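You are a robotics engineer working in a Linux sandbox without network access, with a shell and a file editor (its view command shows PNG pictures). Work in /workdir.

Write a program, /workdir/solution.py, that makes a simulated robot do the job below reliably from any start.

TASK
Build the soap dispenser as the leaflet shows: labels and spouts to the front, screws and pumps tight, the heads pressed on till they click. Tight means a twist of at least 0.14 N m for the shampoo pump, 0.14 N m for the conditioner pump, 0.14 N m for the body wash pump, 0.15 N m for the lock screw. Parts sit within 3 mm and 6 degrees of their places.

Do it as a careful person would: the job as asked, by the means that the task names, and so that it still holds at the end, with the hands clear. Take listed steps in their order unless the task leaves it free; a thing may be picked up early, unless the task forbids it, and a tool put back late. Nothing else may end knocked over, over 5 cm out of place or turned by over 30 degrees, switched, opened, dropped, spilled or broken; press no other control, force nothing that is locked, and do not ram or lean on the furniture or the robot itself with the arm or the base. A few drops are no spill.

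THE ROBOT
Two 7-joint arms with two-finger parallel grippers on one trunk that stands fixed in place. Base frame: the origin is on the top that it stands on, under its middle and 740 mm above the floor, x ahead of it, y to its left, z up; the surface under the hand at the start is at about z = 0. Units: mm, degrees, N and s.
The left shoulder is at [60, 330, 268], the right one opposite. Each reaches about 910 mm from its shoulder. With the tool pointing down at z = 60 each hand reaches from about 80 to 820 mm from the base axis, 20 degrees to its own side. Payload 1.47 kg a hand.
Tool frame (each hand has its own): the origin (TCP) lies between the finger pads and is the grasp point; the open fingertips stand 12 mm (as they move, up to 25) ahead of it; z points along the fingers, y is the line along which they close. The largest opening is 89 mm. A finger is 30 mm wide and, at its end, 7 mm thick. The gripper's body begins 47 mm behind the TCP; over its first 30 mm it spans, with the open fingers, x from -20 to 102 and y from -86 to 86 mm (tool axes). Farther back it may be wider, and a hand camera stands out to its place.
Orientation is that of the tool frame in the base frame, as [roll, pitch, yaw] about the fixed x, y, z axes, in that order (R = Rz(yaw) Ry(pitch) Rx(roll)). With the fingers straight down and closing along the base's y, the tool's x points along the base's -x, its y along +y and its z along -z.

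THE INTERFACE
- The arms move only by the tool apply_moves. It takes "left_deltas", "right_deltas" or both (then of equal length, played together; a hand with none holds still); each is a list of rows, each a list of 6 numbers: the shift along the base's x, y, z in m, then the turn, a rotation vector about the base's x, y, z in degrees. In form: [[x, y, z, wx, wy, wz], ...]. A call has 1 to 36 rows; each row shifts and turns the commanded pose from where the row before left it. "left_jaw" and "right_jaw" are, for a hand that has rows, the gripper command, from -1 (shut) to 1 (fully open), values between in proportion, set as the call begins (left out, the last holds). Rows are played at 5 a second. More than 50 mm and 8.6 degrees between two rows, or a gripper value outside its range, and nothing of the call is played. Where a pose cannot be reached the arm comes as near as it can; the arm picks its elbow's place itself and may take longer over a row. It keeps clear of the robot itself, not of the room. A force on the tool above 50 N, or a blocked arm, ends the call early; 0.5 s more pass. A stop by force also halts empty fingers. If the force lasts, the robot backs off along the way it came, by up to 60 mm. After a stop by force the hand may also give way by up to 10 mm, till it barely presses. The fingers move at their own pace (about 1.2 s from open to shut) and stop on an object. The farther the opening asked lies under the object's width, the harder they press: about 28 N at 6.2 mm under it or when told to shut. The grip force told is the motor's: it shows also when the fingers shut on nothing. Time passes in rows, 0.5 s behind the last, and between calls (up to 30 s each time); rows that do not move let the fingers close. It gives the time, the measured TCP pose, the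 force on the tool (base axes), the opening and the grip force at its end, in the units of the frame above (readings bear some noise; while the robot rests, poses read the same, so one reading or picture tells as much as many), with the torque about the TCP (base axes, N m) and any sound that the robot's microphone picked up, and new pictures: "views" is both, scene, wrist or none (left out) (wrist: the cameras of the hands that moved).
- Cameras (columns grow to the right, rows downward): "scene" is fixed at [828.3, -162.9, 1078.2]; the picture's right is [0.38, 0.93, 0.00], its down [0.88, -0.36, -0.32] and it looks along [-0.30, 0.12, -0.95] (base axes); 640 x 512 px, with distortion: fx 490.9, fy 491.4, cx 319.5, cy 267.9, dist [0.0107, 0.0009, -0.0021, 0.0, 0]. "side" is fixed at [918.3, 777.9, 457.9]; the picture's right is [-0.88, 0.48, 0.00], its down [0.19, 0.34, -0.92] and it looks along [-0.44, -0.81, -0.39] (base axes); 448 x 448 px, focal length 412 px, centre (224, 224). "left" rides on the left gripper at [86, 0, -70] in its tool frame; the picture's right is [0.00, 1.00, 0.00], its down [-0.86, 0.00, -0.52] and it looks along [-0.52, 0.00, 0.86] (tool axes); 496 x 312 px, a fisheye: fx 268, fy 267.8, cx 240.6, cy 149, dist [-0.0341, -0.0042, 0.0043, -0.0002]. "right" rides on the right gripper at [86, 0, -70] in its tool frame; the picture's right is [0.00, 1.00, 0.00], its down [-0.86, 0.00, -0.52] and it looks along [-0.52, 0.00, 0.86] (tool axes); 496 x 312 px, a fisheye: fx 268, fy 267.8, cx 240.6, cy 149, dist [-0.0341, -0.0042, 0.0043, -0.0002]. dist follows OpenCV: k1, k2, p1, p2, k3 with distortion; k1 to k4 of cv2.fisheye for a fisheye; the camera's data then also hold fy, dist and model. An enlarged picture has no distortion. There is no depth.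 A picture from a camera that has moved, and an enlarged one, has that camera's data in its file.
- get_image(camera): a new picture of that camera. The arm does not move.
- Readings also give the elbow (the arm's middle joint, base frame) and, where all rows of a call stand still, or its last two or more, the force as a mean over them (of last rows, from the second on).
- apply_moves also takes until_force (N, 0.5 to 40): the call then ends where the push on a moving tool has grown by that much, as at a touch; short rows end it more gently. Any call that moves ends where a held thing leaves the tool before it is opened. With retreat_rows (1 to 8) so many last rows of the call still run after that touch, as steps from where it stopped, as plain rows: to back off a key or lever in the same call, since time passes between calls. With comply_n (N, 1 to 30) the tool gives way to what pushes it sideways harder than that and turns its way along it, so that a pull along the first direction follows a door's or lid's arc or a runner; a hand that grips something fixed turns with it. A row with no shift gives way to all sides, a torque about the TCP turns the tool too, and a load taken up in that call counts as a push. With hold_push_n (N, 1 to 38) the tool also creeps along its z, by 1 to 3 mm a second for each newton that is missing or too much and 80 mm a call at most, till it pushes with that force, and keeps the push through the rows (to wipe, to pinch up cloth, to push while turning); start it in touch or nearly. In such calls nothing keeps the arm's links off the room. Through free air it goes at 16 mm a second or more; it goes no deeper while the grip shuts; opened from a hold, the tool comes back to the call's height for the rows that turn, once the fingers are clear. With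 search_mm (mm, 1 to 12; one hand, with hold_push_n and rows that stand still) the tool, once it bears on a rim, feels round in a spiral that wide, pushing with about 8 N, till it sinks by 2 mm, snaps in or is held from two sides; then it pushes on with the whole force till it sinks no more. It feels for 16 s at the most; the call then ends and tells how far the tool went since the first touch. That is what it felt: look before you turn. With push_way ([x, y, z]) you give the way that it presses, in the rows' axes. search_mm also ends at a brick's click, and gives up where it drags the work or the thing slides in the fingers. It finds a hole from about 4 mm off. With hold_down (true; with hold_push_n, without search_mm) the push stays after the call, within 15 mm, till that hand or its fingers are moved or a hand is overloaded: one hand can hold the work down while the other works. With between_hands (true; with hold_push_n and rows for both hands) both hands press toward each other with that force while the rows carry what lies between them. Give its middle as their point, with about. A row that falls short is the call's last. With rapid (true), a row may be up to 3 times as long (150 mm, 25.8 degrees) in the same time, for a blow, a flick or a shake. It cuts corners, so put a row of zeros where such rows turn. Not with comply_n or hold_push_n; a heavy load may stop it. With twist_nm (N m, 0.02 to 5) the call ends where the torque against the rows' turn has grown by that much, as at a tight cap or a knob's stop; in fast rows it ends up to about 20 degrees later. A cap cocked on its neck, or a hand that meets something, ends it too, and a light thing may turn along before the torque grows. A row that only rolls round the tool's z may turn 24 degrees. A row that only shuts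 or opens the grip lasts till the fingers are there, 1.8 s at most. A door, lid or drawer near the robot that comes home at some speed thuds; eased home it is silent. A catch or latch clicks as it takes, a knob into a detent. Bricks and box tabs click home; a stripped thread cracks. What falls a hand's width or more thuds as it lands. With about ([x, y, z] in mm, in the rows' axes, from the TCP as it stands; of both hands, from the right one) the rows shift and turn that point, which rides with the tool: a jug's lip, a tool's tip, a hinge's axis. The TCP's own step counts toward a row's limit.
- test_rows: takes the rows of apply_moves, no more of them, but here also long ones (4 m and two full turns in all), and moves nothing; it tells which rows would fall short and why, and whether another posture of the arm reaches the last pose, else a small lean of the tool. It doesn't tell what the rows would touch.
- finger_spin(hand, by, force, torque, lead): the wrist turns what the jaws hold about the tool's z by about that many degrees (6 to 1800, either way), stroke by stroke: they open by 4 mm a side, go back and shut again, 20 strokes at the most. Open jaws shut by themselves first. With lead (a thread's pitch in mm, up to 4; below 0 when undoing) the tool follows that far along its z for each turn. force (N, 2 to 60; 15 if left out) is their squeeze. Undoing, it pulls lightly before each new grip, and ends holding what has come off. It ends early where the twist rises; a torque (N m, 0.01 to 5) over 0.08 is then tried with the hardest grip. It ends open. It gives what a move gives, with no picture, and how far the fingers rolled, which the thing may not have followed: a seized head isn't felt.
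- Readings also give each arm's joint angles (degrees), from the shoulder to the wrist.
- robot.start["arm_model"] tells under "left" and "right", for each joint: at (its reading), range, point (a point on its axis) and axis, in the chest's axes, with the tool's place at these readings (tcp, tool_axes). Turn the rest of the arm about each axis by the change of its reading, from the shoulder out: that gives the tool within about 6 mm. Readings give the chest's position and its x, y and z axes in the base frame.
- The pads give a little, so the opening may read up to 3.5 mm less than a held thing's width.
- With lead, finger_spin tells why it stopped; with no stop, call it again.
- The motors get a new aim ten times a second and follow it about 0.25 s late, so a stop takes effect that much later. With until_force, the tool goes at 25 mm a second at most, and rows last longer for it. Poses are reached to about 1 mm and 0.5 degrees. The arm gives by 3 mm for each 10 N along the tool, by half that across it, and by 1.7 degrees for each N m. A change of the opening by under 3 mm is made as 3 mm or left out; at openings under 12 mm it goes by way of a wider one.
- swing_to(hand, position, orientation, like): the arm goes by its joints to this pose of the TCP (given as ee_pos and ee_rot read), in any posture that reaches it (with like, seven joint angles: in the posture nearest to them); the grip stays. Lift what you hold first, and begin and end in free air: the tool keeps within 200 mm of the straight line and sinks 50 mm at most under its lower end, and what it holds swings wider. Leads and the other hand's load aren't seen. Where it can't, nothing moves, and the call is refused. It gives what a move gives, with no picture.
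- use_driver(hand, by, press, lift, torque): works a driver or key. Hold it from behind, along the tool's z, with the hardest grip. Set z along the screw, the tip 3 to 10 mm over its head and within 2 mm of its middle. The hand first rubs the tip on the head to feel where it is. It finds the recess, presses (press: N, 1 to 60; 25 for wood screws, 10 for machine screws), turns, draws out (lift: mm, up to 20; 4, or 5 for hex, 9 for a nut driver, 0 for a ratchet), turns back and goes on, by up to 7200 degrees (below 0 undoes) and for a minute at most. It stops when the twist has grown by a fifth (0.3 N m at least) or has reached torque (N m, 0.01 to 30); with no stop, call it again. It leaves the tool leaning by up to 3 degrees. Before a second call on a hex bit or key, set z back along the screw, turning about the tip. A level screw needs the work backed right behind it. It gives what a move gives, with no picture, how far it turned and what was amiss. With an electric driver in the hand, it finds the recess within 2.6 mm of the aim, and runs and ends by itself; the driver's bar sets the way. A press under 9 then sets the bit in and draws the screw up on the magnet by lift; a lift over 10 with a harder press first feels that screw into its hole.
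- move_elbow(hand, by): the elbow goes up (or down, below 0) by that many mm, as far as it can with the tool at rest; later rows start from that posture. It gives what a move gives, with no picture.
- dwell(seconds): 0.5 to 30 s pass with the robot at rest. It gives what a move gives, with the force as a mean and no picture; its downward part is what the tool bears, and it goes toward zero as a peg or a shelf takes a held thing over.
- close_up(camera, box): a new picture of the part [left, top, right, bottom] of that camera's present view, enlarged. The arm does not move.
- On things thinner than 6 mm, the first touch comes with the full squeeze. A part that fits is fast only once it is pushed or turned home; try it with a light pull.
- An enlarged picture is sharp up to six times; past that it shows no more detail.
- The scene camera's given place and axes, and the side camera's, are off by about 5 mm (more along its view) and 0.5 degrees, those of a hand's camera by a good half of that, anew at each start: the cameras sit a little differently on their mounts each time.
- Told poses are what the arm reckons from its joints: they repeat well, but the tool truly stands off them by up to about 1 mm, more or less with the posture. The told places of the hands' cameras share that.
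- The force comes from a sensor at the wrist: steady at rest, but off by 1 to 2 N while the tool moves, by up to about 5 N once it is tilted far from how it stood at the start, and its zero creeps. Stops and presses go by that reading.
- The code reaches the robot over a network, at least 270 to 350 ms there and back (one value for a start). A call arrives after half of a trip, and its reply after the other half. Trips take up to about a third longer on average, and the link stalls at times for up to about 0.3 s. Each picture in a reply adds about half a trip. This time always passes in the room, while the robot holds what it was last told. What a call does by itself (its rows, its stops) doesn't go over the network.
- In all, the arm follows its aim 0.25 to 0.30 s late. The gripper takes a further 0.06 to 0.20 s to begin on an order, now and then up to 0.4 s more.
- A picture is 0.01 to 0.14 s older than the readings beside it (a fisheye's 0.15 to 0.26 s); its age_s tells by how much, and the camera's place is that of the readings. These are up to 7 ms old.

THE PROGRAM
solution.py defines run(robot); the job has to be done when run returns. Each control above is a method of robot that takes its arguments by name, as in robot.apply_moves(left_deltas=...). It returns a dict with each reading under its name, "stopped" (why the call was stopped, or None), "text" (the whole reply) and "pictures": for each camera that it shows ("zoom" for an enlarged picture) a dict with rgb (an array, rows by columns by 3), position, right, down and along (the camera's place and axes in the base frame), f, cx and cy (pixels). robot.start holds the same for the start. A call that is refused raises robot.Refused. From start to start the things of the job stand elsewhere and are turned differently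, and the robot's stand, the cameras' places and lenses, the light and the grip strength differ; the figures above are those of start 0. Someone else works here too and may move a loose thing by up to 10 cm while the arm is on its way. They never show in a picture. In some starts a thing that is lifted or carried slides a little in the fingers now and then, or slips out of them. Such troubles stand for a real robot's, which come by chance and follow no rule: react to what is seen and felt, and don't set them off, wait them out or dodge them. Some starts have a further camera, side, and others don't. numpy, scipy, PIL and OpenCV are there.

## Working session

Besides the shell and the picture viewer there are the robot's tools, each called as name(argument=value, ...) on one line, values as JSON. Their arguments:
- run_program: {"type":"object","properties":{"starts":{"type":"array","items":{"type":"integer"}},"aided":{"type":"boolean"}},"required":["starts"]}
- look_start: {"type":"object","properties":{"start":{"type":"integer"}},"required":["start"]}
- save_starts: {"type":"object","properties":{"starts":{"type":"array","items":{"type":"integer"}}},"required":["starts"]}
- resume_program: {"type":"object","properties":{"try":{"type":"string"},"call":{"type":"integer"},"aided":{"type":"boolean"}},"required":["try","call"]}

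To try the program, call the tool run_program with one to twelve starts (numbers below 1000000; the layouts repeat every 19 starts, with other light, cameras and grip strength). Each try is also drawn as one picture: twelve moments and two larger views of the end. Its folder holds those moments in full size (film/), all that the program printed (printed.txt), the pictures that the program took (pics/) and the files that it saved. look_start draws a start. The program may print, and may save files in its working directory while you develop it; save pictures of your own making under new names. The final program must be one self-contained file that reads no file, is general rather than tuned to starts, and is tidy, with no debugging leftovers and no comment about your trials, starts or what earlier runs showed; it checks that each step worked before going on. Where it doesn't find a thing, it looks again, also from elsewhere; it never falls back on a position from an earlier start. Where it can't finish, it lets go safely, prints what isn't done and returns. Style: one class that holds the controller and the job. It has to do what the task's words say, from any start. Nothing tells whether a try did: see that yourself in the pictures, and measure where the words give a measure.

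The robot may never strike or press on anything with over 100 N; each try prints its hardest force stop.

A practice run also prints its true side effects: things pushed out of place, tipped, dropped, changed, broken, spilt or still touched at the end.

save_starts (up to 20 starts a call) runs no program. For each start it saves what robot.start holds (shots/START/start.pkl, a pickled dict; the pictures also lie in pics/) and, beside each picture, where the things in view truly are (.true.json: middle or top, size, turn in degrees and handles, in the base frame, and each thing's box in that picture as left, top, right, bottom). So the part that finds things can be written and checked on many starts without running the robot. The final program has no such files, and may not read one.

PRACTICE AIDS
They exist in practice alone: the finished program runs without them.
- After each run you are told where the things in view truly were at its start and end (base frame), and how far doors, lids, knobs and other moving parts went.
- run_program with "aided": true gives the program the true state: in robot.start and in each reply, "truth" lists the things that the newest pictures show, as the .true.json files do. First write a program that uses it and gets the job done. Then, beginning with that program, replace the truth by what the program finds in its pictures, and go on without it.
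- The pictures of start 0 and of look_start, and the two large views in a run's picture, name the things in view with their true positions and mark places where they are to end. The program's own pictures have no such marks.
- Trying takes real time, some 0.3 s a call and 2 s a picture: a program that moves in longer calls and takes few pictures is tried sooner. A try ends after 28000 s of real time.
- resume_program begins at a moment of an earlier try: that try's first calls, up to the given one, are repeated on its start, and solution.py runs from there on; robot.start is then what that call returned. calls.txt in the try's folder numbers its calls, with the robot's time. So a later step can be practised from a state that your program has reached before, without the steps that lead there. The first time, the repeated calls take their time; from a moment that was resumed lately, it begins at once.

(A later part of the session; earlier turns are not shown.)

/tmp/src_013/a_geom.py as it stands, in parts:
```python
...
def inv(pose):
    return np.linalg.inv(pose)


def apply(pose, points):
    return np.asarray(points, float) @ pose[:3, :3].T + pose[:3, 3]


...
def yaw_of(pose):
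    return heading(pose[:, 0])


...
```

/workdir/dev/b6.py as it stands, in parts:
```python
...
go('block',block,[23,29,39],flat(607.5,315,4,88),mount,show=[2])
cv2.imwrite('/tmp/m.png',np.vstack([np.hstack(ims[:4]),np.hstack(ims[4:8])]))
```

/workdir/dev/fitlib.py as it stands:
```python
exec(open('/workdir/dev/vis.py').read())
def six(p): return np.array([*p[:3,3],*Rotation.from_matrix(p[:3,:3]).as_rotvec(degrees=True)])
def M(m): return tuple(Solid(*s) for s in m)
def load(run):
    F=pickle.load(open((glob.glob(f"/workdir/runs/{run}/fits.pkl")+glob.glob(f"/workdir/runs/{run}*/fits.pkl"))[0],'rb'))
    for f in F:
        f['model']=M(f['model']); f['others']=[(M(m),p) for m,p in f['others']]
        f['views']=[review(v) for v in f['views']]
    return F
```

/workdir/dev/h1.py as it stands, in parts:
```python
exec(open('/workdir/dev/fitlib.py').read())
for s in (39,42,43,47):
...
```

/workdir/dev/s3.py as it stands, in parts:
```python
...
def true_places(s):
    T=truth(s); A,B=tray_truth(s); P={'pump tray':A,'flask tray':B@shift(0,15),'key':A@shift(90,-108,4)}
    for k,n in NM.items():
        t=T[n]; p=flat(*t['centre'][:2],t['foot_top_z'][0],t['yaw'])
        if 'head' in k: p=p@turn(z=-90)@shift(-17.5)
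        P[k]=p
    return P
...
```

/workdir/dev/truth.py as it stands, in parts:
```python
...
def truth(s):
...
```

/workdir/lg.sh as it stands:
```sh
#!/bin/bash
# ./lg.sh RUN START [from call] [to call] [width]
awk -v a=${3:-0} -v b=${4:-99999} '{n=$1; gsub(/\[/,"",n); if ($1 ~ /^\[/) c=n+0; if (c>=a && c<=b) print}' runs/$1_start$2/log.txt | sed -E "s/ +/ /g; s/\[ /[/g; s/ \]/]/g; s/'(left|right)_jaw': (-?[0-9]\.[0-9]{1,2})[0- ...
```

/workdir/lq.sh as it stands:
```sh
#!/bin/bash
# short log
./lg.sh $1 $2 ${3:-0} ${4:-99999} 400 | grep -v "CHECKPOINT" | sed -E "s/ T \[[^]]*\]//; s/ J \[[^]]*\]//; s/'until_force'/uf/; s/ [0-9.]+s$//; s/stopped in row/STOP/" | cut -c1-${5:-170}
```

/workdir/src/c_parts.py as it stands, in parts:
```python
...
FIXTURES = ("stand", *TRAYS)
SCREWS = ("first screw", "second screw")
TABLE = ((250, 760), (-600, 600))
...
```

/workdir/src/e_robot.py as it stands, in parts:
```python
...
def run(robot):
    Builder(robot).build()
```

```bash
cd /workdir; sed -n 1,371p src/b_vision.py
```

```text
# ---------------------------------------------------------------- solid models

# An upright prism with a rounded rectangle as its outline. Its kind is "body", "hole" or
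# "mark" (an outline on a top).
Solid = namedtuple("Solid", "width depth radius low high x y kind", defaults=(0.0, 0.0, "body"))


def rod(diameter, low, high, x=0.0, y=0.0, kind="body"):
    return Solid(diameter, diameter, diameter / 2, low, high, x, y, kind)


@lru_cache(maxsize=None)
def outline(solid, step):
    """Points round a solid's outline, about step apart, and their outward normals."""
    points, normals = [], []
    half = np.array([solid.width, solid.depth]) / 2 - solid.radius
    corners = half * np.array([[1, 1], [-1, 1], [-1, -1], [1, -1]])
    for k in range(4):
        count = max(1, round(solid.radius * math.pi / 2 / step))
        angles = (k + (np.arange(count) + 0.5) / count) * math.pi / 2
        arc = np.stack([np.cos(angles), np.sin(angles)], 1)
        points.append(corners[k] + solid.radius * arc)
        normals.append(arc)
        side = corners[(k + 1) % 4] - corners[k]
        count = round(np.linalg.norm(side) / step)
        points.append(corners[k] + np.outer((np.arange(count) + 0.5) / max(count, 1), side))
        facing = np.array([math.cos((k + 1) * math.pi / 2), math.sin((k + 1) * math.pi / 2)])
        points[-1] = points[-1] + solid.radius * facing
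        normals.append(np.tile(facing, (count, 1)))
    return np.vstack(points) + [solid.x, solid.y], np.vstack(normals)


@lru_cache(maxsize=None)
def surface(model):
    """Points all over a model."""
    points = []
    for solid in model:
        if solid.kind == "body":
            rim, middle = outline(solid, 4.0)[0], np.array([solid.x, solid.y])
            rings = [(rim, z) for z in np.linspace(solid.low, solid.high, math.ceil((solid.high - solid.low) / 12) + 1)]
            rings += [(middle + share * (rim[::2] - middle), z) for share in (0.3, 0.65) for z in (solid.low, solid.high)]
            points += [np.column_stack([ring, np.full(len(ring), z)]) for ring, z in rings]
    return np.vstack(points)


def extent(solid, directions):
    """How far a solid's outline extends along each of these level directions."""
    half = np.array([solid.width, solid.depth]) / 2 - solid.radius
    return np.abs(directions) @ half + solid.radius + directions @ [solid.x, solid.y]


def widened(solid, by):
    return solid._replace(width=solid.width + 2 * by, depth=solid.depth + 2 * by, radius=max(solid.radius + by, 0.1))


def grown(model, by):
    return tuple(widened(solid, by)._replace(low=solid.low - by, high=solid.high + by) for solid in model)


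MAP = (1800, 3200)  # cells of half a mm, from the base forward and to both sides


def cells(points):
    return np.round(2 * points[:, :2] + [0, MAP[1] / 2]).astype(np.int32)


def relief(things, margin):
    """A map of how high the things (models and poses) reach, each widened by a margin."""
    blocks = []
    for model, pose in things:
        for solid in model:
            solid = widened(solid, margin if solid.kind == "body" else -margin)
            if solid.kind != "mark" and min(solid.width, solid.depth) > 1:
                rim = outline(solid, 2.0)[0]
                points = apply(pose, np.vstack([np.insert(rim, 2, z, 1) for z in (solid.low, solid.high)]))
                low, high = points[:, 2].min(), points[:, 2].max()
                blocks.append((high, high if solid.kind == "body" else low, cv2.convexHull(cells(points)[:, ::-1])))
    heights = np.zeros(MAP, np.float32)
    for _, level, hull in sorted(blocks, key=lambda block: block[0]):
        cv2.fillConvexPoly(heights, hull, level)
    return heights


def ground(heights, points):
    """The heights of a relief under points."""
    return heights[tuple(np.clip(cells(points), 0, np.array(MAP) - 1).T)]


def headroom(heights, points):
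    return points[:, 2] - ground(heights, points)


COMPASS = np.array([[math.cos(k * math.pi / 8), math.sin(k * math.pi / 8)] for k in range(16)])
FACES = np.vstack([np.column_stack([COMPASS, np.zeros(16)]), [[0, 0, 1], [0, 0, -1]]])


def hidden(model, points, eye):
    """Which points the model's solids hide from the eye (all in the model's frame)."""
    start, rate = points @ FACES.T, (eye - points) @ FACES.T
    rate = np.where(np.abs(rate) < 1e-9, 1e-9, rate)

    def passage(solid, growth):
        cross = (np.append(extent(solid, COMPASS), [solid.high, -solid.low]) + growth - start) / rate
        return np.where(rate < 0, cross, 0).max(1, initial=0), np.where(rate > 0, cross, 1).min(1, initial=1)

    holes = [passage(solid, 0.25) for solid in model if solid.kind == "hole"]
    result = np.zeros(len(points), bool)
    for solid in model:
        if solid.kind == "body":
            enter, leave = passage(solid, -0.35)
            result |= np.all([enter < leave, *((first > enter) | (last < leave) for first, last in holes)], 0)
    return result


def contour(model, eye, step):
    """Points on the model's edges, their tangents, and whether the eye sees them."""
    points, tangents = [], []
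    for solid in model:
        rim, normals = outline(solid, step)
        for z in {solid.high, solid.low}:
            points.append(np.column_stack([rim, np.full(len(rim), z)]))
            tangents.append(np.column_stack([-normals[:, 1], normals[:, 0], np.zeros(len(rim))]))
        if solid.kind == "body" and solid.high - solid.low > 5:
            angles = np.radians(np.arange(0.5, 360))
            round_ = np.stack([np.cos(angles), np.sin(angles)], 1)
            facing = round_ @ eye[:2] - extent(solid, round_) > 0
            half = np.array([solid.width, solid.depth]) / 2 - solid.radius
            count = round((solid.high - solid.low) / step)
            heights = solid.low + (np.arange(count) + 0.5) / max(count, 1) * (solid.high - solid.low)
            for normal in round_[facing != np.roll(facing, 1)]:
                foot = np.sign(normal) * half + solid.radius * normal + [solid.x, solid.y]
                points.append(np.column_stack([np.tile(foot, (count, 1)), heights]))
                tangents.append(np.tile([0.0, 0.0, 1.0], (count, 1)))
    points = np.vstack(points)
    return points, np.vstack(tangents), ~hidden(model, points, eye)


# ---------------------------------------------------------------- pictures

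def camera_pose(picture):
    pose = np.eye(4)
    pose[:3] = np.column_stack([picture[k] for k in ("right", "down", "along", "position")])
    pose[:3, :3] = Rotation.from_matrix(pose[:3, :3]).as_matrix()
    return pose


def make_view(picture, mount, screens=()):
    """A picture with its camera's pose, corrected by mount. Screens: (model, pose) in its way."""
    told = camera_pose(picture)
    image = cv2.GaussianBlur(picture["rgb"].astype(np.float32), (0, 0), 0.9)
    noise = float(np.quantile(np.sqrt((np.diff(image, axis=1) ** 2).mean(2)), 0.4))
    return dict(picture, told=told, pose=told @ mount, image=image, noise=noise, screens=list(screens), fields={})


def shrunk(picture, factor):
    """An enlarged picture with fewer pixels, and so with less noise."""
    if factor >= 1:
        return picture
    rgb = cv2.resize(picture["rgb"].astype(np.float32), None, fx=factor, fy=factor, interpolation=cv2.INTER_AREA)
    return dict(picture, rgb=rgb, f=picture["f"] * factor, fy=picture.get("fy", picture["f"]) * factor,
                **{key: (picture[key] + 0.5) * factor - 0.5 for key in ("cx", "cy")})


def project(view, points, pose=None):
    local = apply(inv(view["pose"] if pose is None else pose), points)
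    x, y, z = local[..., 0], local[..., 1], local[..., 2]
    if view.get("model") == "fisheye":
        radius = np.hypot(x, y) + 1e-9
        angle = np.arctan2(radius, z)
        scale = angle * np.polyval(np.append(view["dist"][::-1], 1), angle ** 2) / radius
        x, y = x * scale, y * scale
    else:
        x, y = x / np.maximum(z, 1e-3), y / np.maximum(z, 1e-3)
        if view.get("model") == "radial":
            k1, k2, p1, p2, k3 = view["dist"]
            r2 = x * x + y * y
            gain = 1 + r2 * (k1 + r2 * (k2 + r2 * k3))
            x, y = (x * gain + 2 * p1 * x * y + p2 * (r2 + 2 * x * x),
                    y * gain + 2 * p2 * x * y + p1 * (r2 + 2 * y * y))
    return np.stack([view["cx"] + view["f"] * x, view["cy"] + view.get("fy", view["f"]) * y], -1)


def sample(image, pixels):
    pixels = np.asarray(pixels, np.float32)
    grid = pixels.reshape(len(pixels), -1, 2)
    values = cv2.remap(image, grid, None, cv2.INTER_LINEAR, borderMode=cv2.BORDER_REPLICATE)
    return values.reshape(pixels.shape[:-1] + image.shape[2:])


def in_sight(view, points, others=()):
    pixels = project(view, points)
    seen = ((pixels > 3) & (pixels < np.array(view["image"].shape[1::-1]) - 4)).all(-1)
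    for model, pose in view["screens"] + list(others):
        back = inv(pose)
        seen[seen] = ~hidden(model, apply(back, points[seen]), apply(back, view["pose"][:3, 3]))
    return seen


def grain(view, point):
    """The size of a pixel at a point, in mm."""
    return 0.1 / max(np.linalg.norm(np.diff(project(view, [point, point + 0.1 * view["pose"][:3, 0]]), axis=0)), 1e-3)


def visible_edges(view, model, pose, step, others=()):
    """The model's edge points that a view shows, with their pixels and normals in the picture."""
    points, tangents, seen = contour(model, apply(inv(pose), view["pose"][:3, 3]), step)
    seen[seen] = in_sight(view, apply(pose, points[seen]), others)
    points, tangents = points[seen], tangents[seen]
    pixels = project(view, apply(pose, points))
    along = project(view, apply(pose, points + 0.1 * tangents)) - pixels
    along /= np.linalg.norm(along, axis=1, keepdims=True) + 1e-9
    return points, pixels, along[:, ::-1] * [1, -1]


def edge_field(image, blur):
    """Thin edges as a blurred field of doubled normal angles: about 1 long on a clear edge."""
    light = np.log(image + 14.0)
    gx, gy = (cv2.Sobel(light, cv2.CV_32F, dx, 1 - dx, scale=0.125) for dx in (1, 0))
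    xx, yy, xy = (gx * gx).mean(2), (gy * gy).mean(2), (gx * gy).mean(2)
    power = xx + yy
    angle = 0.5 * np.arctan2(2 * xy, xx - yy)
    rows, columns = np.indices(power.shape, np.float32)
    ridge = np.ones(power.shape, bool)
    for way in (1, -1):
        ridge &= power >= cv2.remap(power, columns + way * np.cos(angle), rows + way * np.sin(angle), cv2.INTER_LINEAR)
    field = np.dstack([xx - yy, 2 * xy]) * (ridge / (power + 0.02 ** 2))[..., None]
    field = cv2.GaussianBlur(field.astype(np.float32), (0, 0), blur) * (2.5 * blur)
    return field / np.maximum(np.linalg.norm(field, axis=2, keepdims=True), 1)


def doubled(normals):
    return np.stack([normals[..., 0] ** 2 - normals[..., 1] ** 2, 2 * normals[..., 0] * normals[..., 1]], -1)


def nearest_edges(view, pixels, normals, window):
    """For each pixel the offset along its normal to the best edge within window, and its trust."""
    offsets = np.arange(-math.ceil(window) - 2, math.ceil(window) + 2.1, 0.5)
    line = pixels[:, None] + offsets[None, :, None] * normals[:, None]
    sideways = normals[:, None, ::-1] * [1.2, -1.2]
    profile = sum(sample(view["image"], line + k * sideways) for k in (-1, 0, 1)) / 3
    slope = np.sqrt(((profile[:, 2:] - profile[:, :-2]) ** 2).mean(2))
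    faint = 0.02 * (profile[:, 2:-2].mean(2) + 14.0) + view["noise"]
    peak = (slope[:, 1:-1] >= slope[:, 2:]) & (slope[:, 1:-1] > slope[:, :-2])
    trust = peak * slope[:, 1:-1] ** 2 / (slope[:, 1:-1] ** 2 + faint ** 2)
    best = np.argmax(trust * np.exp(-(offsets[2:-2] / window) ** 2), axis=1)
    index = np.arange(len(best))
    before, at, after = (slope[index, best + k] for k in range(3))
    found = offsets[2:-2][best] + 0.25 * np.clip((after - before) / (2 * at - before - after + 1e-6), -1, 1)
    return found, trust[index, best] * (np.abs(found) <= window)


def stepped(pose, pivot, step):
    """A pose after a step (a shift and a rotation vector) in the pivot's frame."""
    return pivot @ nudge(step) @ inv(pivot) @ pose


def motion(view, points, pose, pivot):
    """How the pixels of model points move with six small steps of the model."""
    base = project(view, apply(pose, points))
    after = [project(view, apply(stepped(pose, pivot, step), points)) for step in 0.01 * np.eye(6)]
    return (np.stack(after, -1) - base[..., None]) / 0.01


def spacing(model):
    """A step between edge points that suits the model's size."""
    size = max(max(s.width, s.depth, s.high - s.low) for s in model)
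    return float(np.clip(size / 50, 0.6, 2.5))


def edge_terms(view, model, pose, pivot, window, others):
    """Linear equations (rows, offsets, weights) that draw a model onto the edges of one view."""
    points, pixels, normals = visible_edges(view, model, pose, spacing(model), others)
    if len(points) < 5:
        return np.zeros((0, 6)), np.zeros(0), np.zeros(0)
    size = grain(view, apply(pose, points.mean(0)))
    window = max(window / size, 1.5)
    offsets, trust = nearest_edges(view, pixels, normals, window)
    rows = np.einsum("ni,nij->nj", normals, motion(view, points, pose, pivot))
    return rows, offsets, trust / (1 + (offsets / (0.4 * window)) ** 2)


def agreement(views, model, pose, others=(), window=0.45):
    """The share of the model's visible edges that the views bear out."""
    trusts = [np.zeros(5)]
    for view in views:
        points, pixels, normals = visible_edges(view, model, pose, spacing(model), others)
        if len(points):
            near = max(window / grain(view, apply(pose, points.mean(0))), 1.0)
            trusts.append(nearest_edges(view, pixels, normals, near)[1])
    return float(np.concatenate(trusts).mean())


def refine(views, model, pose, pivot, slack, others=(), windows=(1.5, 1.0, 0.7, 0.5, 0.4, 0.4)):
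    """Draws a pose onto the nearest edges. Slack: how free each of its six steps is, 0 for fixed."""
    slack = np.asarray(slack, float)
    total = np.zeros(6)
    for window in windows:
        terms = [edge_terms(view, model, pose, pivot, window, others) for view in views]
        rows, offsets, weights = (np.concatenate(part) for part in zip(*terms))
        rows = rows * slack
        normal = rows.T @ (rows * 0.2 * weights[:, None]) + np.eye(6)
        step = np.linalg.solve(normal, rows.T @ (0.2 * weights * offsets) - total)
        total += step
        pose = stepped(pose, pivot, step * slack)
    return pose


def scan(views, model, pose, pivot, spans, step, others):
    """Tries a lattice of small steps (spans: six half widths) from a pose; gives the best three."""
    lever = np.abs(apply(inv(pivot) @ pose, surface(model))).max()
    pitches = np.array([step] * 3 + [math.degrees(1.5 * step / lever)] * 3)
    axes = [pitch * np.arange(-count, count + 1) for pitch, count in zip(pitches, np.floor(spans / pitches + 0.3))]
    lattice = np.stack(np.meshgrid(*axes, indexing="ij"), -1).reshape(-1, 6).astype(np.float32)
    scores = np.zeros(len(lattice))
    for view in views:
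        points, pixels, normals = visible_edges(view, model, pose, spacing(model), others)
        if len(points) < 5:
            continue
        every = slice(None, None, 1 + len(points) // 250)
        blur = round(max(0.6 * step / grain(view, apply(pose, points.mean(0))), 1.0), 1)
        if blur not in view["fields"]:
            view["fields"][blur] = edge_field(view["image"], blur)
        moves = motion(view, points[every], pose, pivot).astype(np.float32)
        for first in range(0, len(lattice), 4000):
            tried = pixels[every] + np.tensordot(lattice[first:first + 4000], moves, (1, 2))
            values = sample(view["fields"][blur], tried) * doubled(normals[every])
            scores[first:first + 4000] += np.maximum(values.sum(2), 0).sum(1) * every.step
    poses = []
    while len(poses) < 3 and scores.max() >= 0:
        best = lattice[np.argmax(scores)]
        poses.append(stepped(pose, pivot, best))
        scores[(np.abs(lattice - best) <= 2.5 * pitches).all(1)] = -1
    return poses


def fit(views, model, pose, spans, others=(), step=1.0, pivot=None):
    """The pose near this one that suits the views best, and their agreement with it.

    The spans bound the six steps, which are taken about the pivot or else in a level frame.
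    """
    pivot = flat(*pose[:3, 3], yaw_of(pose)) if pivot is None else pivot
    poses = [refine(views, model, start, pivot, spans, others, (1.2 * step, 0.8 * step, 0.6, 0.4, 0.4))
             for start in scan(views, model, pose, pivot, spans, step, others)]
    return best_of((each, agreement(views, model, each, others)) for each in poses)


def best_of(fits):
    return max(fits, key=lambda each: each[1])


def calibrate(sightings):
    """Finds a camera's mount, and the level poses of things that stand on the table.

    A sighting is a model and a list of views, each with the model's pose as that view shows it.
    """
    marks = [(index, view, visible_edges(view, model, pose, 8.0)[0], pose)
             for index, (model, seen) in enumerate(sightings) for view, pose in seen]

    def unpack(values):
        return nudge(values[:6]), [flat(x, y, 0, yaw) for x, y, yaw in values[6:].reshape(-1, 3)]

    def errors(values):
        mount, poses = unpack(values)
        offsets = [(project(view, apply(poses[index], points), view["told"] @ mount)
                    - project(view, apply(pose, points))).ravel() / math.sqrt(len(points))
                   for index, view, points, pose in marks]
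        return np.concatenate([*offsets, values[:6] * [0.03, 0.03, 0.02, 0.3, 0.3, 0.3]])

    starts = [(*seen[0][1][:2, 3], yaw_of(seen[0][1])) for _, seen in sightings]
    return unpack(least_squares(errors, np.append(np.zeros(6), starts)).x)
```

```bash
cd /workdir; sed -n 1,68p src/d_search.py; cat dev/s3.py | head -16; python3 - <<'E'
exec(open('/workdir/dev/s3.py').read().split("if __name__")[0])
for s in range(19):
    P=true_places(s); A=P['pump tray']
    print(s,'tray',A[:2,3].round(),round(yaw_of(A)),'ftray',P['flask tray'][:2,3].round(),[(apply(inv(A),x['centre']).round().tolist(),x['tilt']) for x in truth(s)['lock screw']])
E
```

```text
# ---------------------------------------------------------------- searching

def chroma(image):
    """Red and blue against green, whatever the brightness."""
    light = np.log(np.asarray(image, np.float32) + 6.0)
    return light[..., [0, 2]] - light[..., [1]]


def likeness(image, colour, tint):
    """How much pixels have a colour, from 0 to 1. Tint: the chroma of the bare table."""
    wanted = np.array(CHROMAS[colour], np.float32)
    size = np.linalg.norm(wanted)
    seen = chroma(image) - np.float32(tint)
    along, across = seen @ wanted / size ** 2, seen @ (wanted[::-1] * np.float32([1, -1])) / size ** 2
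    return np.clip(2.5 * along - 0.5, 0, 1) * np.exp(-(across / (0.45 * np.maximum(along, 0.4))) ** 2)


def overhead(views, level, area, cell):
    """The views laid flat on a level, rows along x; also each cell's place and whether it is seen."""
    xs, ys = (np.arange(low, high, cell) for low, high in area)
    places = np.stack(np.meshgrid(xs, ys, [level], indexing="ij"), -1)[:, :, 0]
    image, margin = np.zeros(places.shape, np.float32), np.zeros(places.shape[:2])
    for view in views:
        pixels = project(view, places)
        inside = np.minimum(pixels, np.array(view["image"].shape[1::-1]) - 1 - pixels).min(-1)
        better = inside > margin
        image[better], margin[better] = sample(view["image"], pixels)[better], inside[better]
    return image, places, margin > 2


def search(views, part, area, tint, cell=1.6, keep=7):
    """The likeliest poses of a part that stands somewhere in the area."""
    image, places, seen = overhead(views, part.floor + part.level, area, cell)
    shape = [cv2.getOptimalDFTSize(size) for size in seen.shape]
    spectrum = fft2(edge_field(image, 1.2) @ np.complex64([1, 1j]) * seen, shape)
    points, tangents, shown = contour(part.model, np.array([0, 0, 1e4]), cell)
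    near = shown & (np.abs(points[:, 2] - part.level) < 6) & (tangents[:, 2] == 0)
    points, tangents = points[near], tangents[near]
    count = max(1, round(math.radians(part.period) * np.abs(points[:, :2]).max() / cell / 2.5))
    best, yaws = np.zeros(seen.shape), np.zeros(seen.shape)
    for yaw in np.arange(count) * part.period / count:
        cells = np.round(apply(turn(z=yaw), points)[:, :2] / cell).astype(int) % shape
        stencil = np.zeros(shape, np.complex64)
        np.add.at(stencil, tuple(cells.T), (apply(turn(z=yaw), tangents) @ [1, -1j, 0]) ** 2 / len(points))
        score = ifft2(spectrum * fft2(stencil).conj()).real[:len(seen), :seen.shape[1]]
        yaws[score > best] = yaw
        best = np.maximum(best, score)
    if part.colour:
        best *= cv2.GaussianBlur(likeness(image, part.colour, tint), (0, 0), 6 / cell) + 0.2
    poses = []
    for _ in range(keep):
        index = np.unravel_index(np.argmax(best), best.shape)
        poses.append(flat(*places[index][:2], part.floor, yaws[index]))
        best[np.linalg.norm(places - places[index], axis=2) < 8] = 0
    return poses


def dark_spots(views, area, near, others, tint):
    """The places of small dark things in the open; clear ones and those close to near come first."""
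    image, places, seen = overhead(views, 17, area, 1.0)
    light = np.log(image.mean(2) + 10)
    dark = cv2.morphologyEx(light, cv2.MORPH_BLACKHAT, cv2.getStructuringElement(cv2.MORPH_ELLIPSE, (21, 21)))
    grey = np.exp(-((chroma(image) - np.float32(tint)) ** 2).sum(2) / 0.5 ** 2)
    dark = cv2.GaussianBlur(dark * grey, (0, 0), 3.0) * seen
    peaks = (dark == cv2.dilate(dark, np.ones((13, 13)))) & (dark > 0.1)
    ranks = dark[peaks] / (1 + (np.linalg.norm(places[peaks] - near, axis=1) / 70) ** 2)
exec(open('/workdir/dev/scenes.py').read()); exec(open('/workdir/src/e_robot.py').read())
NM={'stand':'dispenser stand','yoke':'bottle yoke','grid':'drip grid','pan':'drip pan'}
for c,n in zip(COLOURS,('shampoo','conditioner','body wash')): NM.update({c+' flask':n+' flask',c+' pump':n+' pump',c+' head':n+' pump head'})
def true_places(s):
    T=truth(s); A,B=tray_truth(s); P={'pump tray':A,'flask tray':B@shift(0,15),'key':A@shift(90,-108,4)}
    for k,n in NM.items():
        t=T[n]; p=flat(*t['centre'][:2],t['foot_top_z'][0],t['yaw'])
        if 'head' in k: p=p@turn(z=-90)@shift(-17.5)
        P[k]=p
    return P
if __name__=='__main__':
  D=scene_sets(sys.argv[1] if len(sys.argv)>1 else '01[12]_*')
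  for k,(s,P) in list(D.items())[int(sys.argv[2])::int(sys.argv[3])]:
    b=Builder.__new__(Builder); b.places={}; b.mounted={}; b.load=None; b.tint=None; TP=true_places(s); t=time.time()
    last={}
    def note(w,name,*f): last[name]=f[0]
0 tray [497. 303.] 93 ftray [ 476. -345.] [([42.0, -108.0, 16.0], 0), ([-2.0, -108.0, 16.0], 0)]
1 tray [499. 299.] 88 ftray [ 478. -309.] [([42.0, -108.0, 16.0], 0), ([-2.0, -108.0, 16.0], 0)]
2 tray [483. 309.] 92 ftray [ 483. -321.] [([41.0, -109.0, 16.0], 0), ([-5.0, -124.0, 8.0], 82)]
3 tray [484. 309.] 89 ftray [ 467. -305.] [([43.0, -107.0, 16.0], 0), ([30.0, -159.0, 4.0], 82)]
4 tray [480. 359.] 88 ftray [ 472. -257.] [([43.0, -108.0, 16.0], 0), ([-1.0, -108.0, 16.0], 0)]
5 tray [491. 298.] 85 ftray [ 473. -328.] [([42.0, -108.0, 16.0], 0), ([-2.0, -108.0, 16.0], 0)]
6 tray [530. 299.] 87 ftray [ 522. -334.] [([41.0, -108.0, 16.0], 0), ([2.0, -123.0, 16.0], 0)]
7 tray [497. 305.] 86 ftray [ 481. -313.] [([42.0, -108.0, 16.0], 0), ([-2.0, -108.0, 16.0], 0)]
8 tray [487. 354.] 90 ftray [ 461. -277.] [([41.0, -108.0, 16.0], 0), ([-3.0, -91.0, 8.0], 82)]
9 tray [542. 352.] 93 ftray [ 536. -266.] [([43.0, -108.0, 16.0], 0), ([-2.0, -108.0, 16.0], 0)]
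10 tray [524. 210.] 91 ftray [ 532. -413.] [([40.0, -122.0, 16.0], 0), ([-2.0, -108.0, 16.0], 0)]
11 tray [532. 359.] 92 ftray [ 525. -265.] [([41.0, -109.0, 16.0], 0), ([-15.0, -123.0, 16.0], 0)]
12 tray [534. 299.] 89 ftray [ 529. -314.] [([35.0, -122.0, 16.0], 0), ([-3.0, -108.0, 16.0], 0)]
13 tray [525. 365.] 90 ftray [ 531. -263.] [([42.0, -108.0, 16.0], 0), ([-2.0, -108.0, 16.0], 0)]
14 tray [425. 265.] 90 ftray [ 429. -363.] [([29.0, -91.0, 8.0], 82)]
15 tray [548. 204.] 93 ftray [ 527. -399.] [([43.0, -108.0, 16.0], 0), ([-23.0, -99.0, 8.0], 82)]
16 tray [525. 365.] 90 ftray [ 516. -274.] [([42.0, -108.0, 16.0], 0), ([-2.0, -108.0, 16.0], 0)]
17 tray [530. 397.] 86 ftray [ 530. -229.] [([43.0, -108.0, 16.0], 0), ([-1.0, -108.0, 16.0], 0)]
18 tray [530. 208.] 93 ftray [ 525. -415.] [([44.0, -108.0, 16.0], 0), ([1.0, -126.0, 8.0], 82)]
```

```bash
cd /workdir; ./lq.sh 014 65 357 378 150 | grep -vE "find " | cut -c1-150 | head -34; ./lq.sh 014 75 494 500 150 | cut -c1-150; ./lq.sh 014 59 498 503 150 | cut -c1-150
```

```text
357 l 9 {jaw -0.03} t1199 [384.1 409.9 197.3] y0 l0.3 F [-0.5 -0.1 -0.8] gap 43.2 0.0 
358 fit83 green pump [382.68 409.94 11. 0. 0.] d [-1.37 1.18 0. 0. 0. 0.] score 0.86
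359 l 2 t1201 [383.5 409.6 179.5] y0 l0.4 F [0.1 -0.3 -0.8] gap 43.2 0.0 
360 l 8 {uf: 6} t1203 [383.4 410.2 148.2] y0 l0.3 F [-0.1 -0.1 -0.5] gap 43.2 0.1 
361 l 4 {uf: 3} t1205 [383.5 410.3 145.] y0 l0.3 F [0.1 -0.1 -0.6] gap 43.2 0.0 
362 l 3 {jaw -1.0} t1207 [383.6 410.2 145.2] y0 l0.3 F [0. -0.4 -0.4] gap 32.8 28.0 
363 TRUE conditioner pump [382.0, 410.0, 101.0] 90.0 tilt 0
363 l 4 t1209 [383.2 410.1 165.5] y0 l0.3 F [-0.2 -0.5 -1.3] gap 32.8 28.0 
364 TRUE conditioner pump [383.0, 410.0, 200.0] 90.0 tilt 0
364 l 9 t1211 [383.6 409.9 264.4] y0 l0.3 F [0. -0.4 -1.2] gap 32.8 27.9 
365 TRUE conditioner pump [473.0, 36.0, 240.0] 54.0 tilt 0
365 l 14 t1215 [473.9 36.7 304.9] y-36 l0.1 F [-0.2 -0.3 -0.8] gap 32.8 28.0 
366 TRUE conditioner pump [473.0, 37.0, 240.0] 54.0 tilt 0
366 moved 1.3
366 fit84 held green pump [472.47 36.83 170. -35.76 0.25] d [0.21 -0.02 0.15 -0.01 -0.04 -0.] score 0.82
366 fit85 stand [484.48 55.55 0. 144.58 0.] d [1.39 -1.4 0. 0. 0. 0.17] score 0.72
367 TRUE conditioner pump [472.0, 39.0, 221.0] 54.0 tilt 0
367 l 3 t1220 [472.6 39.7 286.] y-35 l0.1 F [-0.3 -0.3 -0.7] gap 32.8 28.1 
368 TRUE conditioner pump [472.0, 39.0, 125.0] 54.0 tilt 0
368 l 21 {uf: 4.0} t1226 [472.7 39.6 189.5] y-35 l0.2 F [0.1 -0.2 -0.5] gap 32.8 27.8 
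368 FAILED the green pump the green pump met something over its place
370 TRUE conditioner pump [472.0, 39.0, 151.0] 54.0 tilt 0
370 l 5 t1228 [472.9 39.7 215.4] y-35 l0.1 F [0. -0.1 -0.7] gap 32.8 27.7 
371 TRUE conditioner pump [330.0, 540.0, 266.0] 127.0 tilt 0
371 l 18 t1232 [329.6 540.1 330.5] y38 l0.1 F [-0.1 -0.2 -0.9] gap 32.8 27.9 
372 TRUE conditioner pump [330.0, 539.0, 266.0] 127.0 tilt 0
375 TRUE conditioner pump [471.0, 37.0, 241.0] 53.0 tilt 0
375 l 18 t1264 [471.2 36.9 305.9] y-36 l0.1 F [-0.2 -0.2 -0.6] gap 32.8 28.2 
376 moved 1.4
376 fit86 held green pump [471.45 36.74 170.8 -36.15 0.62] d [-0.01 -0.08 0.03 -0.1 -0.58 -0.] score 0.81
376 fit87 stand [484.84 55.73 0. 144.41 0.] d [-0.27 -2.32 0. 0. 0. 0.36] score 0.58
377 TRUE conditioner pump [472.0, 40.0, 221.0] 54.0 tilt 0
377 l 3 t1272 [472.5 39.8 285.2] y-35 l0.1 F [0.2 -0.3 -0.8] gap 32.8 27.4 
378 TRUE conditioner pump [472.0, 40.0, 125.0] 54.0 tilt 0
494 TRUE conditioner pump [425.0, 258.0, 101.0] 93.0 tilt 0
494 l 4 t1476 [420.3 258.4 165.4] y0 l12.1 F [0.3 0.1 0.4] gap 32.9 28.1 
495 TRUE conditioner pump [425.0, 258.0, 200.0] 93.0 tilt 0
495 l 9 t1478 [421.2 258.1 264.4] y0 l12.1 F [0.2 0.1 0.3] gap 32.9 27.8 
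496 TRUE conditioner pump [548.0, -107.0, 240.0] 64.0 tilt 0
496 l 14 t1482 [544.7 -104.6 304.5] y-29 l12.2 F [0.1 -0.2 0.8] gap 32.9 27.9 
497 moved 1.9
497 fit90 held green pump [548.09 -106.36 170.02 -28.89 0.17] d [1.21 0.01 0.33 0.01 -0.5 -0.] score 0.82
497 fit91 stand [558.22 -122.66 0. 31.69 0.] d [0.4 1.45 0. 0. 0. 0.92] score 0.87
498 TRUE conditioner pump [548.0, -106.0, 221.0] 64.0 tilt 0
498 l 3 t1489 [543.7 -104. 285.5] y-29 l12.3 F [0.4 -0.2 0.6] gap 32.9 28.1 
499 TRUE conditioner pump [548.0, -107.0, 125.0] 64.0 tilt 0
499 l 21 {uf: 4.0} t1494 [544. -104.2 189.3] y-28 l12.2 F [0.3 0. 0.7] gap 32.9 27.8 
499 FAILED the green pump the green pump met something over its place
498 TRUE conditioner pump [391.0, 388.0, 200.0] 94.0 tilt 0
498 TRUE hex key [603.0, 402.0, 60.0] 85.0 tilt 4
498 l 9 t1625 [391.6 387.9 265.5] y-0 l0.4 F [-0.2 0. -0.9] gap 32.9 28.1 {'hardest press of base, trunk or arm so far': '56 N', 'stops so far': 1}
499 TRUE conditioner pump [482.0, 15.0, 241.0] 56.0 tilt 0
499 l 14 t1629 [482.6 15. 305.9] y-37 l0.3 F [-0.3 0.1 -0.6] gap 32.9 28.1 {'hardest press of base, trunk or arm so far': '56 N', 'stops so far': 1}
500 moved 1.3
500 fit107 held green pump [482.63 15.55 170.57 -37.42 0.5] d [1.17 0.01 -0.27 0.01 -0.66 -0.] score 0.82
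500 fit108 stand [489.33 -2.56 0. 21.71 0.] d [-0.53 1.22 0. 0. 0. -0.93] score 0.91
501 TRUE conditioner pump [481.0, 16.0, 220.0] 55.0 tilt 1
501 l 3 t1636 [481.3 15.7 285.6] y-38 l0.2 F [-0.4 -0.1 -0.6] gap 32.9 28.5 {'hardest press of base, trunk or arm so far': '56 N', 'stops so far': 1}
502 TRUE conditioner pump [481.0, 16.0, 124.0] 55.0 tilt 1
502 l 21 {uf: 4.0} t1641 [481.6 15.9 189.5] y-38 l0.2 F [-0.1 -0.3 -0.7] gap 32.9 27.4 {'hardest press of base, trunk or arm so far': '56 N', 'stops s
502 FAILED the green pump the green pump met something over its place
```

```bash
cd /workdir; cat > /tmp/v.py <<'E'
exec(open('/workdir/dev/fitlib.py').read())
ims=[]; S={}
for run in('014_start59','014_start65','014_start75','014_start66','014_start73','014_start67'):
    F=load(run)
    for k,f in enumerate(F):
        if f['tag']=='inspect' or (f['tag'] in('first screw','second screw') and f['pose'][2,3]<20 and f['score']>0): S[run[-2:],k]=f
    print(run,[(k,f['tag'][:3],round(f['score'],2)) for (r,k),f in S.items() if r==run[-2:]])
pickle.dump({k:dict(f,views=[{a:b for a,b in v.items() if a not in('image','fields')}|{'screens':[([tuple(s) for s in m],p) for m,p in v['screens']]} for v in f['views']],model=None,others=[([tuple(s) for s in m],p) for m,p in f['others']]) for k,f in S.items()},open('/tmp/screws.pkl','wb'))
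for key in [('59',44),('65',40),('75',67),('59',76),('75',68),('75',73),('59',77),('59',60)]:
    for v in S[key]['views']:
        im=cv2.resize(np.clip(v['rgb'][...,::-1],0,255).astype(np.uint8),(330,330)); cv2.putText(im,str(key),(3,14),0,.5,(0,255,255),1); ims.append(im)
cv2.imwrite('/tmp/m.png',np.vstack([np.hstack(ims[i:i+4]) for i in range(0,12,4)]))
E
OMP_NUM_THREADS=1 python3 /tmp/v.py
```

```text
014_start59 [(44, 'ins', 0.8), (46, 'ins', 0.78), (49, 'ins', 0.8), (51, 'ins', 0.75), (54, 'ins', 0.79), (56, 'ins', 0.76), (59, 'ins', 0.73), (60, 'sec', 0.7), (63, 'ins', 0.81), (65, 'ins', 0.43), (67, 'ins', 0.47), (69, 'ins', 0.36), (71, 'ins', 0.44), (72, 'ins', 0.45), (74, 'ins', 0.41), (76, 'ins', 0.59), (77, 'sec', 0.75), (78, 'ins', 0.43), (80, 'ins', 0.44), (82, 'ins', 0.51), (84, 'ins', 0.44), (85, 'ins', 0.45), (87, 'ins', 0.42), (89, 'ins', 0.38), (91, 'ins', 0.41), (93, 'ins', 0.48), (95, 'ins', 0.38)]
014_start65 [(40, 'ins', 0.57), (42, 'ins', 0.92), (44, 'ins', 0.43), (46, 'ins', 0.41), (48, 'ins', 0.34), (50, 'ins', 0.66), (53, 'ins', 0.86), (55, 'ins', 0.92), (58, 'ins', 0.84), (60, 'ins', 0.92), (62, 'sec', 0.81), (64, 'ins', 0.73), (66, 'ins', 0.9), (67, 'sec', 0.79), (69, 'ins', 0.66), (71, 'ins', 0.91), (72, 'sec', 0.79)]
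014_start75 [(52, 'ins', 0.84), (54, 'ins', 0.74), (57, 'ins', 0.82), (59, 'ins', 0.94), (62, 'ins', 0.82), (64, 'ins', 0.94), (67, 'ins', 0.69), (68, 'sec', 0.53), (70, 'ins', 0.95), (72, 'ins', 0.78), (73, 'sec', 0.38), (75, 'ins', 0.85), (77, 'ins', 0.76), (78, 'sec', 0.59)]
014_start66 [(40, 'ins', 0.81), (42, 'ins', 0.73), (45, 'ins', 0.76), (47, 'ins', 0.7), (50, 'ins', 0.79), (52, 'ins', 0.74), (54, 'sec', 0.84)]
014_start73 [(48, 'ins', 0.87), (50, 'ins', 0.9), (51, 'fir', 0.81), (59, 'ins', 0.9), (62, 'ins', 0.92)]
014_start67 [(40, 'ins', 0.86), (42, 'ins', 0.76), (43, 'fir', 0.75), (49, 'sec', 0.79)]
```

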